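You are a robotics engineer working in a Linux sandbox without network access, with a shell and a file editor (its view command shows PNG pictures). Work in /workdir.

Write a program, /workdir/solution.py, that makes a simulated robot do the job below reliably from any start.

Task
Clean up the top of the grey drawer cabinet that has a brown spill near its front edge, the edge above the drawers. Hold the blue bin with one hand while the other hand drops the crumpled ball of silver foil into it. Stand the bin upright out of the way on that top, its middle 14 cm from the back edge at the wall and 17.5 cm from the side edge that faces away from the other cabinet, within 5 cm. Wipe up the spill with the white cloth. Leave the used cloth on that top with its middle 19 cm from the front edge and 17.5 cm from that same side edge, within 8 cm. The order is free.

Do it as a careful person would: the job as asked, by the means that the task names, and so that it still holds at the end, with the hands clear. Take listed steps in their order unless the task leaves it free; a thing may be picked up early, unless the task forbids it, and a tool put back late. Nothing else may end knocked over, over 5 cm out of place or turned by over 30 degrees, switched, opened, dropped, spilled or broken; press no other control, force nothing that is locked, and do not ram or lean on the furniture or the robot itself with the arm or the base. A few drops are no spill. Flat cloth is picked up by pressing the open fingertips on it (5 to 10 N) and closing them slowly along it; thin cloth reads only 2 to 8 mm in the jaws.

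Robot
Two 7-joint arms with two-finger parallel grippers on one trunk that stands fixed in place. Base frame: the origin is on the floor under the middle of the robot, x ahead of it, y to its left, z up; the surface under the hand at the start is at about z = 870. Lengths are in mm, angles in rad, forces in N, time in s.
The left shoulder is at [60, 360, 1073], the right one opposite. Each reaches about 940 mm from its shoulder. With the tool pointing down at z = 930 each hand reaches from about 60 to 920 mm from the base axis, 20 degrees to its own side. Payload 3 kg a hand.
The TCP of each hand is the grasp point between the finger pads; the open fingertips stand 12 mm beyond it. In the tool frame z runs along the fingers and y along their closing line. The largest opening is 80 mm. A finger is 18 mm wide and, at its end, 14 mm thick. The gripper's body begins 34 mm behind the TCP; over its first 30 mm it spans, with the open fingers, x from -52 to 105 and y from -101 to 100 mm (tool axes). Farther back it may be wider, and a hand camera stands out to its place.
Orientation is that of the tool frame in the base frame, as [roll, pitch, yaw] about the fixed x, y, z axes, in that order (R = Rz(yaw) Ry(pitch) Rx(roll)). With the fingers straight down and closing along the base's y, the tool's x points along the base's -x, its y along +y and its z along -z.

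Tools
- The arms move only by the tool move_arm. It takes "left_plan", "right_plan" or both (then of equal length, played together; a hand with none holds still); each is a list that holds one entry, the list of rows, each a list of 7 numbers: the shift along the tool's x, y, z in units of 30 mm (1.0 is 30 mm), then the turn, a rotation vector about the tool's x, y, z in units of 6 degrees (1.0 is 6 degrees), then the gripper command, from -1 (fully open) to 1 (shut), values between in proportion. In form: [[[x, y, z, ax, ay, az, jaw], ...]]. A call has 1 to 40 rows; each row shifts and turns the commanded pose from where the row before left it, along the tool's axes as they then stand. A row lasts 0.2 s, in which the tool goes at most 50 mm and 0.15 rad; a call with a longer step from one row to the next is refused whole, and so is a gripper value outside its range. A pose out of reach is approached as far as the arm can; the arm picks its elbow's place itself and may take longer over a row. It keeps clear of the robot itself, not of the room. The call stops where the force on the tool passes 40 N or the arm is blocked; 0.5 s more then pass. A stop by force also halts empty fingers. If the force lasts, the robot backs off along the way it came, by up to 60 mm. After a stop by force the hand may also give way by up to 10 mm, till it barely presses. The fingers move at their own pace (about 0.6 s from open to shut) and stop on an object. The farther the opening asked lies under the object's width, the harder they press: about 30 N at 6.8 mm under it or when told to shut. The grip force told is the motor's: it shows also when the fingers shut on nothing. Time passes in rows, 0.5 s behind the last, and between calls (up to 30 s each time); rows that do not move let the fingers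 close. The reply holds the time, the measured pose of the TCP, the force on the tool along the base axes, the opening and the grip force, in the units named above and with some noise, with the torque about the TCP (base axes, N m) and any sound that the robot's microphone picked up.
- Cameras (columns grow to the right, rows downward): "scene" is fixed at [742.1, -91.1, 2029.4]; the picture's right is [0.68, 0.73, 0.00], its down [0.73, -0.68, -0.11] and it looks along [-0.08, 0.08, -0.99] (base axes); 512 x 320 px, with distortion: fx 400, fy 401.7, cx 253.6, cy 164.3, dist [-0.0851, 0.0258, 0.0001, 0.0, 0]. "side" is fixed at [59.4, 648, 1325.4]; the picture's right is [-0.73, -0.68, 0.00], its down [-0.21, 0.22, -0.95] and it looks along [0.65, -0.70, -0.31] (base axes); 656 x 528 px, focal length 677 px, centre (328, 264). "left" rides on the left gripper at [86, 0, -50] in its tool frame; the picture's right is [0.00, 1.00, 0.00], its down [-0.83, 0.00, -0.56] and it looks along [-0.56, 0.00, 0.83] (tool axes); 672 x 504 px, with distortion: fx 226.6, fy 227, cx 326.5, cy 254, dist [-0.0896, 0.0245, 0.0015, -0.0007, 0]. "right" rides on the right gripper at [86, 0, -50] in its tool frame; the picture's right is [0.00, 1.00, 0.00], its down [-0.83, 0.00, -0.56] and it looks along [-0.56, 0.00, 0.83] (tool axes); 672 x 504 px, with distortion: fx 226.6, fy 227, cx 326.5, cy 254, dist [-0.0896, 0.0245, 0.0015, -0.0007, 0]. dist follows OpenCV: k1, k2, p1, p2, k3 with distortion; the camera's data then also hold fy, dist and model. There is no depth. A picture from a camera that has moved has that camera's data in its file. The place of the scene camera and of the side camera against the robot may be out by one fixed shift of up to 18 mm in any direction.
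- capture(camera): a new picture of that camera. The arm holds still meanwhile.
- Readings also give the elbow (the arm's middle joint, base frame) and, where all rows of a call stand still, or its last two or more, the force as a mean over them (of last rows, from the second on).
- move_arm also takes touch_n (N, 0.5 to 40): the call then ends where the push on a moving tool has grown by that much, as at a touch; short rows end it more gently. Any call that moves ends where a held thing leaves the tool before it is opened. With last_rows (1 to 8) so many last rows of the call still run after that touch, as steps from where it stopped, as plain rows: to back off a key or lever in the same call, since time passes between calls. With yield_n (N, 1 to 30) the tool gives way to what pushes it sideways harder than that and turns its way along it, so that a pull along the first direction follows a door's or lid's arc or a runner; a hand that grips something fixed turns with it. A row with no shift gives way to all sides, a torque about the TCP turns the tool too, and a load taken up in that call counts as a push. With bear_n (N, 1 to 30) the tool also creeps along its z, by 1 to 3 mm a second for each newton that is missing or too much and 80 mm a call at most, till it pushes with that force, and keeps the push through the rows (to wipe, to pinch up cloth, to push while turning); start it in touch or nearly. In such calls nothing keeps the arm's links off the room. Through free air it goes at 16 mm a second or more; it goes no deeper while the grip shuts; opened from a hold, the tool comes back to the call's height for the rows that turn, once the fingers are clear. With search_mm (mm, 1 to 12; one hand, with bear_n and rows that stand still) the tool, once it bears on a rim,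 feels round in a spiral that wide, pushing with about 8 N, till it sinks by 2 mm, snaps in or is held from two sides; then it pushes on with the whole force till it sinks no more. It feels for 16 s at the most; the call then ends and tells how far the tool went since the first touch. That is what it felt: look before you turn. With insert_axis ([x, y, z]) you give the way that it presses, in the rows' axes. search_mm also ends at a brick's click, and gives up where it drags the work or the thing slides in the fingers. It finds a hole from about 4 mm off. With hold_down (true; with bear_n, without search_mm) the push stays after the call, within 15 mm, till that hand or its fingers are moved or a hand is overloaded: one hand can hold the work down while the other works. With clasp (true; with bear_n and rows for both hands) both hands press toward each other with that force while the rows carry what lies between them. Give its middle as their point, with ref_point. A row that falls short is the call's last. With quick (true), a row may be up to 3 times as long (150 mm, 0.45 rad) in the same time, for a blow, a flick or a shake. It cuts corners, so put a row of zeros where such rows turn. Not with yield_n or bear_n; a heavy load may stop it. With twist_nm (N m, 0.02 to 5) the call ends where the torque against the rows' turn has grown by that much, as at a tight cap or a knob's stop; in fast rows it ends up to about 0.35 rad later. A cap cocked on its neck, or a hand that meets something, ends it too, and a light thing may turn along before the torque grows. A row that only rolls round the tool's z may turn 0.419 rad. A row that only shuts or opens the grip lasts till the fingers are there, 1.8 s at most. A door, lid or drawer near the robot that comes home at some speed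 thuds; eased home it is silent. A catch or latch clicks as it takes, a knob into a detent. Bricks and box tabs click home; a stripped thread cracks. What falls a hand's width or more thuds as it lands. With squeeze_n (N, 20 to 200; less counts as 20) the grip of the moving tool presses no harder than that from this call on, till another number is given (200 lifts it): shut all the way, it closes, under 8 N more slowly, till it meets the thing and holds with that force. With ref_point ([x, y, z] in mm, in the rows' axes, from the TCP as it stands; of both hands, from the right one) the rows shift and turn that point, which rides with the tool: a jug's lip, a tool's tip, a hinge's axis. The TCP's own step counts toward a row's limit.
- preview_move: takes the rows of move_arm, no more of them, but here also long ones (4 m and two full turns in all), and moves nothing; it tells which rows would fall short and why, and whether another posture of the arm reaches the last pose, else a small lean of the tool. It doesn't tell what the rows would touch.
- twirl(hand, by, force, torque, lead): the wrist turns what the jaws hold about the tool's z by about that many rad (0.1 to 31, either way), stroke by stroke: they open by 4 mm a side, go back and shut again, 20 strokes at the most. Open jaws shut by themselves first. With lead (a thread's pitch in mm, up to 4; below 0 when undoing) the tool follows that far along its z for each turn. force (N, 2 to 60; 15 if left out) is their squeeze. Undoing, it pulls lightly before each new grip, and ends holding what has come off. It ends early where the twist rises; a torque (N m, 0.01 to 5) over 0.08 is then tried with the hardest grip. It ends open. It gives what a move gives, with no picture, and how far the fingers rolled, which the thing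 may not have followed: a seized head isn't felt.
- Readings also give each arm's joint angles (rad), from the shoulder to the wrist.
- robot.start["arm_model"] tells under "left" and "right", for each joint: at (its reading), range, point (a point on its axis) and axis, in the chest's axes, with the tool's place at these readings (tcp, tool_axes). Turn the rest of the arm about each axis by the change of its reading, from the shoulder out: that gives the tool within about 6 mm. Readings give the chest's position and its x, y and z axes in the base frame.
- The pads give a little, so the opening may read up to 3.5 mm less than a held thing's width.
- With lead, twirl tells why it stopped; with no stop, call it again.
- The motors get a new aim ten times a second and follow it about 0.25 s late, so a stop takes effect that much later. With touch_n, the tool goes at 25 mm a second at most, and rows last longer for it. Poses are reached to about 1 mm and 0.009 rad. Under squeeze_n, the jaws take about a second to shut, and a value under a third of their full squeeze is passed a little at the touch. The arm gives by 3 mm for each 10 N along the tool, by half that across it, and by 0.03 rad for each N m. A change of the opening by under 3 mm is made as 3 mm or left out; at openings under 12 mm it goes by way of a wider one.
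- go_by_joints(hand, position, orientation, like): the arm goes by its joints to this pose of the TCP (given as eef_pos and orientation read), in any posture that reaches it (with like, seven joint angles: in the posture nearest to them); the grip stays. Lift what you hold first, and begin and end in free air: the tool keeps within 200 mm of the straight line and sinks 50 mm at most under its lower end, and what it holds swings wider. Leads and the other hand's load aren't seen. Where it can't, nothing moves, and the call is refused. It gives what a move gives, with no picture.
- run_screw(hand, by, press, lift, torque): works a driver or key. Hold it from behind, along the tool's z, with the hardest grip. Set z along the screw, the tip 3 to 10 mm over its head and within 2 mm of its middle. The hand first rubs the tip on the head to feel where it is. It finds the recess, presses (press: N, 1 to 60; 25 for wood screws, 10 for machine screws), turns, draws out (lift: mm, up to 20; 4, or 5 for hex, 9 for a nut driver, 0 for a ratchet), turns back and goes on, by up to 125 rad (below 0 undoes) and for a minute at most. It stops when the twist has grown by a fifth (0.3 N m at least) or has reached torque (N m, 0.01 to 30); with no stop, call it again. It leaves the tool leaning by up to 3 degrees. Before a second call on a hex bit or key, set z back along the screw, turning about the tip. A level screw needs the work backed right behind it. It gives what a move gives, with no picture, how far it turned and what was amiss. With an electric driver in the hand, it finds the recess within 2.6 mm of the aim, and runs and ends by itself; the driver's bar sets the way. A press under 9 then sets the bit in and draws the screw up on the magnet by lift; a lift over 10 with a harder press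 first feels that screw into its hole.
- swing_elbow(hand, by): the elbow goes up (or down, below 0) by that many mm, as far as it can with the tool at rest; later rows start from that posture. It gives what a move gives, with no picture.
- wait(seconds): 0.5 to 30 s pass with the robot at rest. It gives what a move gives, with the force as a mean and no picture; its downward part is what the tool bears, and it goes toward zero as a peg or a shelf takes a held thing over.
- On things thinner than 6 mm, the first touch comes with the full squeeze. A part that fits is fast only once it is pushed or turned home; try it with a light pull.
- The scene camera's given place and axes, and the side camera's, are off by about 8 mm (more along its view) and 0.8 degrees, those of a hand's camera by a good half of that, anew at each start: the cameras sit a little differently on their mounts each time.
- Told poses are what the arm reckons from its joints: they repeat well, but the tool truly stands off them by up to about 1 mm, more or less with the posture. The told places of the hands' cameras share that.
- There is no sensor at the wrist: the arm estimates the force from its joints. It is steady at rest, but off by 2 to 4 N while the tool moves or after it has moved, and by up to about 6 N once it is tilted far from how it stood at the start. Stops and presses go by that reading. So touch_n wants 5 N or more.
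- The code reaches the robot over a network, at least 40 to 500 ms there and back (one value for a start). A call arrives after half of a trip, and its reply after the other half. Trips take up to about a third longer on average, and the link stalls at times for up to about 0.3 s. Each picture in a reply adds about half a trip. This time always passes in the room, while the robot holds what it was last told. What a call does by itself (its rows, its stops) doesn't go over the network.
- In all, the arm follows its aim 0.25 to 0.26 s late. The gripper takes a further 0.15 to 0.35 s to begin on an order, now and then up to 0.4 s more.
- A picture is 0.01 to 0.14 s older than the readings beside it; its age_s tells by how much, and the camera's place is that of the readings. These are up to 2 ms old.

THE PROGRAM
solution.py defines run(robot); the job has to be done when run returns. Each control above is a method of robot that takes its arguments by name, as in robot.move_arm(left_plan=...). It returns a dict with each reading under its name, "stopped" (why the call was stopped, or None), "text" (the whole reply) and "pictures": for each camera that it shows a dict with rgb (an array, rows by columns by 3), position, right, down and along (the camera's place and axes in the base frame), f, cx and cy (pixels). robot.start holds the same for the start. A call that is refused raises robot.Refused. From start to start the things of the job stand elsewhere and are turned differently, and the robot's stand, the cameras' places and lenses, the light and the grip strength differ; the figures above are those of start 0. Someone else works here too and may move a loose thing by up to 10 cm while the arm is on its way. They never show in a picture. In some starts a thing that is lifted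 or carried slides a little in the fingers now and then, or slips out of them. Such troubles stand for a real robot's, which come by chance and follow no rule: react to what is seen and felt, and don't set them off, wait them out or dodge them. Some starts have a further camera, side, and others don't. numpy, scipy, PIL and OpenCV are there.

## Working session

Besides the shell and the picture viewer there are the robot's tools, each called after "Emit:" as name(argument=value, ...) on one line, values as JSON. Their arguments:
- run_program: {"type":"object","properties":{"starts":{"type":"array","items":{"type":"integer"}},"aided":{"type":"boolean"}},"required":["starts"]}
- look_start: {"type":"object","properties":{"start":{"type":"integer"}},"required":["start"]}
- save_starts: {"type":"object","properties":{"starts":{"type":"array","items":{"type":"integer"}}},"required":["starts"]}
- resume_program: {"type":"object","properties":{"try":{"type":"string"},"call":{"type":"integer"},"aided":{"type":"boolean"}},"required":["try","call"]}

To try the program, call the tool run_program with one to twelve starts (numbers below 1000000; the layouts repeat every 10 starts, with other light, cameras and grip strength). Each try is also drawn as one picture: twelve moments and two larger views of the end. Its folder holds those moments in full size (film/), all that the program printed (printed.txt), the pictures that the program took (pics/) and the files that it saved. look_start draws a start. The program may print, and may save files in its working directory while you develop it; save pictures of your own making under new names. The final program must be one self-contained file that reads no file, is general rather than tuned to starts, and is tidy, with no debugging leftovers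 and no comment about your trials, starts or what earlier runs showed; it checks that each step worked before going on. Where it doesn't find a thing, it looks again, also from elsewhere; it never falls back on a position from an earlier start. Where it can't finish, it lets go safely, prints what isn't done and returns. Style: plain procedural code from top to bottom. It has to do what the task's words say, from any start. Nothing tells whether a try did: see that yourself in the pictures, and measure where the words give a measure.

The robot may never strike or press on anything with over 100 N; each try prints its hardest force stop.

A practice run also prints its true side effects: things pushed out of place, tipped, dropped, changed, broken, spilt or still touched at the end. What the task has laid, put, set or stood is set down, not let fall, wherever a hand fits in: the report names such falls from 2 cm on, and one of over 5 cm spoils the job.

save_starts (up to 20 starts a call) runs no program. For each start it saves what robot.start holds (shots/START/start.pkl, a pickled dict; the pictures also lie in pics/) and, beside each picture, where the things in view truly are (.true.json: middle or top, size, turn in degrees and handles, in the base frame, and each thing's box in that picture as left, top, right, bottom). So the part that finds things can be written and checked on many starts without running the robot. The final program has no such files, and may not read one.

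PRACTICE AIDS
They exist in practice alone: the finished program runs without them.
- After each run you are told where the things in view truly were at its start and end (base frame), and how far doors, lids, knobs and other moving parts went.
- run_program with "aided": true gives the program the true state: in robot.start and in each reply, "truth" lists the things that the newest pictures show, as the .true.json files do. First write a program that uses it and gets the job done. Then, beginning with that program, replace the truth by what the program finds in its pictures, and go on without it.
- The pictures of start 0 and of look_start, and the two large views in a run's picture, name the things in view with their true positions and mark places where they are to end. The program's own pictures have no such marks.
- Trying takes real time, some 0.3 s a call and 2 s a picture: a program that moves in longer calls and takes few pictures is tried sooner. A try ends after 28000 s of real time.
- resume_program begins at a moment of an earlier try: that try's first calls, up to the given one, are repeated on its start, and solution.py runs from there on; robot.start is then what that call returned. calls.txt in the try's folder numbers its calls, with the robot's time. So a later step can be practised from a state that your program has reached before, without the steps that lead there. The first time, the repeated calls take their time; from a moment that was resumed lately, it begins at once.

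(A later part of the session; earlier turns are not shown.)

```bash
cd /workdir; cat dev/p_act.py
```

```text
# ---------------------------------------------------------------- moving and looking

def hand_pose(point, turn, lean=0.0):
    """A pose whose body leans by that much toward the camera's side."""
    return np.array([*point, turn, *(lean * heading(turn))[:2]], float)


def at_height(pose, z):
    return np.array([*pose[:2], z, *pose[3:]])


def raised(pose, height):
    return at_height(pose, pose[2] + height)


def pose_over(job, hand, uv, height, turn, lean=0.0):
    """A reachable pose over a place on the top, its turn counted from u."""
    top = job["top"]
    return within_reach(hand, hand_pose(on_top(top, uv, height), nearest_angle(top["yaw"] + turn, MIDDLE_TURN[hand]), lean))


def distance_to(job, point, uv):
    return np.linalg.norm(top_uv(job["top"], point) - uv)


def tool_axes(pose):
    return Rotation.from_rotvec([-pose[5], pose[4], 0], degrees=True) * Rotation.from_euler("xyz", [180, 0, pose[3]], degrees=True)


def pose_now(job, hand):
    axes = Rotation.from_euler("xyz", job["reading"][hand + "_orientation"])
    back = -axes.apply(UP)
    lean = back[:2] * np.degrees(np.arccos(min(back[2], 1.0))) / max(np.linalg.norm(back[:2]), 1e-9)
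    upright = Rotation.from_rotvec([lean[1], -lean[0], 0], degrees=True) * axes
    turn = nearest_angle(heading_of(upright.apply([1, 0, 0])), MIDDLE_TURN[hand])
    return np.array([*job["reading"][hand + "_eef_pos"], turn, *lean])


def is_near(pose, other, mm, degrees):
    return np.linalg.norm(pose[:3] - other[:3]) < mm and np.linalg.norm(pose[3:] - other[3:]) < degrees


def in_reach(hand, pose):
    """Whether the wrist, 207 mm behind the TCP and 88 mm off the tool's axis, stays within the arm's length."""
    axis = tool_axes(pose).apply(UP)
    to_shoulder = SHOULDER[hand] - pose[:3] + 207 * axis
    along = to_shoulder @ axis
    return np.hypot(along, np.linalg.norm(to_shoulder - along * axis) - 88) < 703


def within_reach(hand, pose):
    """The pose, drawn level toward the shoulder as far as the reach requires."""
    pose = pose.copy()
    while not in_reach(hand, pose):
        pose[:2] += 3 * heading(heading_of(SHOULDER[hand] - pose[:3]))[:2]
    return pose


def clearance(job, pose):
    """How far an open hand in this pose stays from the standing bin."""
    shell = np.vstack([box(np.linspace(-52, 105, 7), np.linspace(-101, 101, 9), (-34, -70, -105)), box((-9, 9), (-54, 0, 54), (12,))])
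    points = tool_axes(pose).apply(shell) + pose[:3]
    return np.maximum(gap_to_bin(job["bin"], points), points[:, 2] - TOP_Z - BIN_HEIGHT).min()


def play(job, hand, rows, **options):
    """Send rows to one hand; False if the robot stopped or refused them."""
    robot = job["robot"]
    for first in range(0, len(rows), 40):
        try:
            job["reading"] = robot.move_arm(**{hand + "_plan": [rows[first:first + 40]]}, **options)
        except robot.Refused:
            return False
        if job["reading"]["stopped"]:
            return False
    return True


def move(job, hand, *poses, step=40.0, **options):
    """Go through poses along straight lines; True if the hand arrived."""
    rows = []
    corners = [pose_now(job, hand), *poses]
    for start, end in zip(corners, corners[1:]):
        count = np.ceil(max(np.linalg.norm(end[:3] - start[:3]) / step, np.linalg.norm(end[3:] - start[3:]) / min(7.0, step / 3)))
        stations = np.linspace(start, end, int(count) + 1)
        for before, after in zip(stations, stations[1:]):
            inverse = tool_axes(before).inv()
            row = [*inverse.apply(after[:3] - before[:3]) / 30, *(inverse * tool_axes(after)).as_rotvec(degrees=True) / 6]
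            rows.append([float(number) for number in row] + [job["jaw"][hand]])
    return play(job, hand, rows, **options) and is_near(pose_now(job, hand), poses[-1], 8, 4)


def travel(job, hand, goal):
    """Open an empty hand and take it to a pose, above the bin's height unless it is nearly there."""
    if job["jaw"][hand] != OPEN:
        set_jaw(job, hand, OPEN)
    now = pose_now(job, hand)
    if is_near(now, goal, 4, 2):
        return True
    if is_near(at_height(now, goal[2]), goal, 30, 10):
        return move(job, hand, goal)
    above = [within_reach(hand, at_height(pose, max(pose[2], SAFE_Z))) for pose in (now, goal)]
    return move(job, hand, *above, goal)


def park(job, hand):
    travel(job, hand, pose_over(job, hand, *PARKING[hand]))


def set_jaw(job, hand, jaw, **options):
    job["jaw"][hand] = jaw
    play(job, hand, [[0.0] * 6 + [jaw]], **options)


def lower(job, hand, touch_z):
    """Lower a hand until it meets the top, which is expected at touch_z; gives the height at which it stopped."""
    for _ in range(4):
        before = pose_now(job, hand)
        if move(job, hand, at_height(before, touch_z - 8), step=4, touch_n=6):
            break
        z = pose_now(job, hand)[2]
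        if z < touch_z + 4 or before[2] - z < 4:
            break
    return pose_now(job, hand)[2]


def holds(job, hand):
    return job["jaw"][hand] == SHUT and job["reading"][hand + "_grip_width"] > 0.8


def look(job, hand):
    pictures = job["robot"].capture(camera=hand)["pictures"]
    return make_view({**job["reading"], "pictures": pictures}, hand, job["camera_shift"][hand])


def look_past_bin(job, hand):
    """A view of the top beside the bin, whose place is taken afresh where the view shows it well."""
    view = look(job, hand)
    seen = find_bin([view], job["bin"]) if pose_now(job, hand)[2] > SAFE_Z + 50 else None
    if seen is not None:
        job["bin"] = seen
    return beside_bin([view], job["bin"])


def search(job, hand, finder, first=0):
    """Go from one lookout to the next until finder gives something."""
    lookouts = LOOKOUTS[hand]
    for k in range(first, first + len(lookouts)):
        travel(job, hand, pose_over(job, hand, *lookouts[k % len(lookouts)]))
        found = finder()
        if found is not None:
            return found
    return None


def choose_grip(job, point, leeway):
    """The plainest reachable pose of the left hand within leeway of a point that keeps off the bin and the spill, or None."""
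    usual = nearest_angle(job["top"]["yaw"] + 90, MIDDLE_TURN["left"])
    offsets = [np.zeros(3)] + [length * heading(way) for length in np.arange(20, leeway + 1, 20) for way in range(0, 360, 30)]
    options = [(np.linalg.norm(offset) + abs(turn) / 3 + 2 * lean, hand_pose(point + offset, usual + turn, lean))
               for offset in offsets for turn in range(-135, 136, 15) for lean in (0, 6, 12)]
    wet = []
    for _, pose in sorted(options, key=lambda option: option[0]):
        if in_reach("left", raised(pose, 40)) and clearance(job, pose) > 15:
            tips = tool_axes(pose).apply(box((0,), (-47, 47), (12,))) + pose[:3]
            if np.linalg.norm(tips[:, None] - job["spill"], axis=-1).min() > 18:
                return pose
            wet.append(pose)
    return wet[0] if wet else None


def carry_low(job, goal):
    """Carry what the left hand holds close over the top, or over the bin where that stands in the way."""
    now = pose_now(job, "left")
    way = [at_height(now, goal[2]), goal]
    if min(clearance(job, pose) for pose in np.linspace(*way, 20)) < 10:
        way = [within_reach("left", at_height(pose, SAFE_Z + 20)) for pose in way] + [goal]
    return move(job, "left", *way, step=18) and holds(job, "left")


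# ---------------------------------------------------------------- the survey

def survey(job):
    """Find the top and the bin, the spill and the foil on it, shifting both hands for other views if need be."""
    views = [make_view(job["reading"], hand, job["camera_shift"][hand]) for hand in HANDS]
    home = {hand: pose_now(job, hand) for hand in HANDS}
    for shift in ([-80, 0, 40], [40, 80, 40], [40, -80, 40], None):
        job["bin"] = find_bin(views)
        if job["bin"] is not None:
            views = beside_bin(views, job["bin"])
            job["top"] = find_top(views, job["bin"])
        if job["top"] is not None:
            job["spill"] = find_spill(views, job["top"])
            job["foil"] = find_foil(views, job["top"], lambda points: gap_to_bin(job["bin"], points) > 0, 0.25)
        if job["spill"] is not None or shift is None:
            return job["spill"] is not None
        for hand in HANDS:
            move(job, hand, within_reach(hand, home[hand] + [*shift, 0, 0, 0]))
        views = [look(job, hand) for hand in HANDS]


# ---------------------------------------------------------------- the bin

def bin_grip(middle, turn, z):
    """The right hand's pose on the middle of the long wall that has the bin on its -y side."""
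    return hand_pose([*(middle[:2] + BIN_HALF[1] * heading(turn - 90)[:2]), z], turn)


def grip_on_standing_bin(job, turn_before=255.0):
    turn = nearest_angle(job["bin"][2], 0.8 * 255 + 0.2 * turn_before, 180)
    return bin_grip(job["bin"], turn, BIN_GRIP_Z)


def note_held_bin(job, turn_before):
    pose = pose_now(job, "right")
    middle = pose[:3] + BIN_HALF[1] * heading(pose[3] + 90)
    job["bin"] = np.array([*middle[:2], nearest_angle(pose[3], job["bin"][2] + pose[3] - turn_before, 180)])


def hover_over_bin(job):
    """Bring the open right hand over the bin's wall, following the bin if it has moved; gives the grip and the view."""
    grip = grip_on_standing_bin(job, pose_now(job, "right")[3])
    for _ in range(TRIES):
        travel(job, "right", within_reach("right", raised(grip, 70) + [*(25 * heading(grip[3] + 90)), 0, 0, 0]))
        view = look(job, "right")
        seen = find_bin([view], job["bin"])
        settled = seen is not None
        if seen is None:
            seen = search(job, "right", lambda: find_bin([look(job, "right")]))
        if seen is None:
            break
        job["bin"] = seen
        aimed, grip = grip, grip_on_standing_bin(job, grip[3])
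        if settled and is_near(aimed, grip, 20, 8):
            return grip, view
    return None, None


def take_bin(job):
    grip, _ = hover_over_bin(job)
    if grip is None:
        return False
    grip = within_reach("right", grip)
    if move(job, "right", raised(grip, 40)) and move(job, "right", grip, step=5, touch_n=10):
        set_jaw(job, "right", SHUT, squeeze_n=200)
        if holds(job, "right") and job["reading"]["right_grip_width"] < 10:
            return True
        set_jaw(job, "right", OPEN)
    move(job, "right", at_height(pose_now(job, "right"), BIN_GRIP_Z + 45), step=15)
    return False


def bring_bin(job, uv, turn):
    """Hold the bin a little above a place on the top, turned from u by that much, taking it again if it slips."""
    turn = nearest_angle(job["top"]["yaw"] + turn, MIDDLE_TURN["right"])
    for _ in range(TRIES):
        if holds(job, "right") or take_bin(job):
            now = pose_now(job, "right")
            note_held_bin(job, now[3])
            stations = np.linspace([*job["bin"][:2], now[3]], [*on_top(job["top"], uv)[:2], turn], 4)
            way = [within_reach("right", bin_grip(station, station[2], BIN_GRIP_Z + BIN_LIFT)) for station in stations]
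            arrived = move(job, "right", *way, step=14)
            note_held_bin(job, now[3])
            if arrived and holds(job, "right"):
                return True
    return False


def set_bin_down(job):
    lower(job, "right", BIN_GRIP_Z)
    set_jaw(job, "right", OPEN)
    move(job, "right", within_reach("right", at_height(pose_now(job, "right"), BIN_GRIP_Z + 45)), step=15)


def stand_bin(job, uv):
    """Stand the bin at a place, along u; gives the view from above it, or None if it isn't there."""
    for attempt in range(TRIES):
        if holds(job, "right") or distance_to(job, job["bin"], uv) > 25:
            if bring_bin(job, uv, 180):
                set_bin_down(job)
        if holds(job, "right"):
            set_bin_down(job)
        _, view = hover_over_bin(job)
        if view is not None and distance_to(job, job["bin"], uv) < (25 if attempt < 2 else 42):
            return view
    return None


def foil_in_bin(job, view):
    """Whether the foil shows on the bin's floor, in this view from above or from farther along the bin."""
    pose = pose_now(job, "right")
    for shift in (-60, 40, None):
        if find_foil([view], job["top"], lambda points: gap_to_bin(job["bin"], points) < -14, 0.5) is not None:
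            return True
        if shift is not None:
            move(job, "right", within_reach("right", pose + [*(shift * heading(pose[3])), 0, 0, 0]))
            view = look(job, "right")
    return False


# ---------------------------------------------------------------- the foil

def spot_foil(job, least, around=None):
    """Where the left camera sees the foil beside the bin, anywhere or near a point; None if it doesn't."""
    def allowed(points):
        close = True if around is None else np.linalg.norm(points - around, axis=-1) < 140
        return (gap_to_bin(job["bin"], points) > 10) & close
    return find_foil(look_past_bin(job, "left"), job["top"], allowed, least)


def take_foil(job, attempt):
    if attempt or job["foil"] is None:
        job["foil"] = search(job, "left", lambda: spot_foil(job, 0.35), attempt - 1)
    aimed = None
    for height in (130, 50, 50, 50, 50):
        grip = None if job["foil"] is None else choose_grip(job, np.array([*job["foil"][:2], FOIL_GRIP_Z]), 0)
        if grip is None:
            return False
        if aimed is not None and is_near(raised(grip, 50), aimed, 10, 20):
            grip[3:] = aimed[3:]
            break
        aimed = within_reach("left", raised(grip, height))
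        travel(job, "left", aimed)
        job["foil"] = spot_foil(job, 0.6, job["foil"])
    else:
        return False
    if move(job, "left", raised(grip, 35), step=15) and move(job, "left", grip, step=5, touch_n=8):
        set_jaw(job, "left", SHUT, squeeze_n=20)
        if job["reading"]["left_grip_width"] > 18:
            return True
        set_jaw(job, "left", OPEN)
    return False


def drop_foil(job):
    """Bring the bin and the gripped foil together and let the foil go just over the rim; True if it was let go."""
    top = job["top"]
    turn = nearest_angle(top["yaw"] + 50, MIDDLE_TURN["left"])
    toward_left = heading(turn)
    waiting = within_reach("left", hand_pose(on_top(top, MEETING, FOIL_GRIP_Z + 14 - TOP_Z) + 230 * toward_left, turn))
    if not carry_low(job, waiting):
        return False
    for _ in range(TRIES):
        if not (bring_bin(job, MEETING, 230) and holds(job, "left")):
            return False
        rim = bin_points(job["bin"], [0, 0, BIN_HEIGHT + BIN_LIFT]) + 5 * heading(turn - 90)
        ready = hand_pose(rim + 185 * toward_left + 35 * UP, turn, 25)
        if not move(job, "left", raised(waiting, 30), ready, step=25):
            return False
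        seen = find_bin([look(job, "left")], job["bin"], BIN_LIFT) if holds(job, "right") else None
        NOTE("held bin off", None if seen is None else seen - job["bin"])
        askew = seen is not None and np.linalg.norm(seen[:2] - job["bin"][:2]) > 25
        over = hand_pose(rim + 72 * toward_left + 20 * UP, turn, 25)
        if holds(job, "right") and not askew and move(job, "left", over, step=18) and holds(job, "right"):
            set_jaw(job, "left", -0.7)
            move(job, "left", ready)
            return True
        if not (holds(job, "left") and move(job, "left", ready, raised(waiting, 30), waiting, step=25)):
            return False
        if holds(job, "right"):
            set_bin_down(job)
    return False


def lay_down(job):
    """Set down what the left hand holds where it is, open, and draw the fingers up out of it."""
    now = pose_now(job, "left")
    lower(job, "left", FOIL_GRIP_Z if job["reading"]["left_grip_width"] > 25 else TOUCH_Z)
    set_jaw(job, "left", OPEN)
    move(job, "left", within_reach("left", at_height(now, TOP_Z + 90)), step=12)


def clear_foil_away(job):
    """Get the foil into the bin; the bin first goes out of the left hand's way."""
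    for attempt in range(TRIES + 1):
        park(job, "left")
        spots = [BIN_GOAL, np.array([-175.0, -10.0])]
        if job["foil"] is not None:
            spots.sort(key=lambda uv: -min(gap_to_bin(np.array([*on_top(job["top"], uv)[:2], job["top"]["yaw"]]), job["foil"]), 70))
        view = stand_bin(job, spots[0])
        if attempt and view is not None and foil_in_bin(job, view):
            return True
        if attempt == TRIES:
            return False
        park(job, "right")
        if take_foil(job, attempt):
            drop_foil(job)
            job["foil"] = None
            if holds(job, "left"):
                lay_down(job)


# ---------------------------------------------------------------- the cloth

def spot_cloth(job):
    return find_cloth(look_past_bin(job, "left"), job["top"], None if job["wiped"] else job["spill"])


def take_cloth(job, attempt):
    """Pinch the cloth up near its middle."""
    cloth = search(job, "left", lambda: spot_cloth(job), attempt)
    for _ in range(3):
        grip = None if cloth is None else choose_grip(job, cloth + (TOUCH_Z - TOP_Z) * UP, 60)
        if grip is None:
            return False
        travel(job, "left", within_reach("left", raised(grip, 150)))
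        aimed, cloth = cloth, spot_cloth(job)
        if cloth is not None and np.linalg.norm(cloth - aimed) < 35:
            break
    else:
        return False
    if not move(job, "left", raised(grip, 40), raised(grip, 25), step=30):
        return False
    lower(job, "left", TOUCH_Z)
    job["jaw"]["left"] = SHUT
    closing = [OPEN] * 3 + np.linspace(OPEN, SHUT, 16).tolist() + [SHUT] * 3
    play(job, "left", [[0.0] * 6 + [jaw] for jaw in closing], bear_n=7, squeeze_n=200)
    return move(job, "left", within_reach("left", raised(grip, 60)), step=15) and holds(job, "left")


def rub(job, dirt):
    """Wipe to and fro along u, in lanes that cover the dirt; True if the cloth stayed in the fingers."""
    uv = top_uv(job["top"], dirt)
    (u_low, v_low), (u_high, v_high) = uv.min(0), uv.max(0)
    margin = min(8, (v_high - v_low) / 2)
    lanes = np.linspace(v_low + margin, v_high - margin, max(2, int(np.ceil((v_high - v_low) / 20))))
    ends = [u_high + 40, u_low - 40]
    corners = [(u, max(v, 25 - TOP_HALF[1])) for k, v in enumerate(lanes) for u in ends[::(-1) ** k]]
    if not carry_low(job, pose_over(job, "left", corners[0], 50, 90)):
        return False
    height = lower(job, "left", TOUCH_Z) - TOP_Z
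    move(job, "left", *[pose_over(job, "left", corner, height, 90) for corner in corners[1:]], step=16, bear_n=7)
    return not job["reading"]["stopped"] and holds(job, "left")


def remaining_dirt(job):
    """The brown that the right camera finds where the spill was, from two sides of the glare; None if it can't see there."""
    middle = top_uv(job["top"], job["spill"].mean(0))
    found = []
    for offset, height, lean in (((-60, 20), 150, 0), ((-130, 30), 140, 20)):
        travel(job, "right", pose_over(job, "right", middle + offset, height, 170, lean))
        found.append(find_traces(look(job, "right"), job["top"], job["spill"]))
    park(job, "right")
    found = [points for points in found if points is not None]
    return np.vstack(found) if found else None


def wipe_up(job):
    """Wipe, lift the cloth aside and look, until no brown is left."""
    spill = search(job, "left", lambda: find_spill(look_past_bin(job, "left"), job["top"]))
    NOTE("spill", *[(top_uv(job["top"], p).min(0), top_uv(job["top"], p).max(0)) for p in (job["spill"], spill) if p is not None])
    if spill is not None:
        job["spill"] = np.vstack([job["spill"], spill])
    dirt = job["spill"]
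    for attempt in range(TRIES + 1):
        if (holds(job, "left") or take_cloth(job, attempt)) and rub(job, dirt):
            job["wiped"] = True
            if carry_low(job, pose_over(job, "left", ASIDE, 90, 90)):
                left_over = remaining_dirt(job)
                if left_over is not None and len(left_over) < 12:
                    return True
                dirt = job["spill"] if left_over is None else left_over
    return False


def leave_cloth(job):
    """Lay the cloth at its place and see that it lies there, shifting it if it doesn't."""
    for attempt in range(TRIES):
        if not (holds(job, "left") or take_cloth(job, attempt)):
            continue
        # The loose part trails behind the fingers, so they go a little past the place.
        way = CLOTH_GOAL - top_uv(job["top"], pose_now(job, "left"))
        if carry_low(job, pose_over(job, "left", CLOTH_GOAL + 0.15 * way, 70, 90)):
            lay_down(job)
            cloth = search(job, "left", lambda: spot_cloth(job), 1)
            NOTE("cloth miss", None if cloth is None else top_uv(job["top"], cloth) - CLOTH_GOAL)
            if cloth is not None and distance_to(job, cloth, CLOTH_GOAL) < (45 if attempt < 2 else 65):
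                return True
    return False


# ---------------------------------------------------------------- the job

def let_go(job):
    """Set down whatever is still held and take both hands up, clear of everything."""
    if holds(job, "right"):
        set_bin_down(job)
    if holds(job, "left"):
        lay_down(job)
    for hand in HANDS:
        park(job, hand)


def last_look(job, done):
    """With the hands clear, see that the bin and the cloth are still at their places, and put back what isn't."""
    for attempt in range(3):
        let_go(job)
        views = [look(job, hand) for hand in HANDS]
        seen = find_bin(views, job["bin"])
        if seen is not None:
            job["bin"] = seen
        cloth = find_cloth(beside_bin(views, job["bin"]), job["top"], None if job["wiped"] else job["spill"])
        NOTE("last", None if seen is None else top_uv(job["top"], seen) - BIN_GOAL, None if cloth is None else top_uv(job["top"], cloth) - CLOTH_GOAL)
        bin_off = seen is not None and distance_to(job, seen, BIN_GOAL) > 42
        cloth_off = cloth is not None and distance_to(job, cloth, CLOTH_GOAL) > 70
        if attempt == 2 or not (bin_off or cloth_off):
            done[STOOD] &= not bin_off
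            done[LAID] &= not cloth_off
            return
        if bin_off:
            done[STOOD] = stand_bin(job, BIN_GOAL) is not None
            let_go(job)
        if cloth_off:
            done[LAID] = leave_cloth(job)


def run(robot):
    job = {"robot": robot, "reading": robot.start, "jaw": {hand: OPEN for hand in HANDS},
           "camera_shift": {hand: find_camera_shift(robot.start, hand) for hand in HANDS},
           "top": None, "bin": None, "spill": None, "foil": None, "wiped": False}
    done = dict.fromkeys((DROPPED, STOOD, WIPED, LAID), False)
    if survey(job):
        done[DROPPED] = clear_foil_away(job)
        done[STOOD] = stand_bin(job, BIN_GOAL) is not None
        let_go(job)
        done[WIPED] = wipe_up(job)
        done[LAID] = leave_cloth(job)
        last_look(job, done)
    for step, finished in done.items():
        if not finished:
            print("Not done:", step)
```

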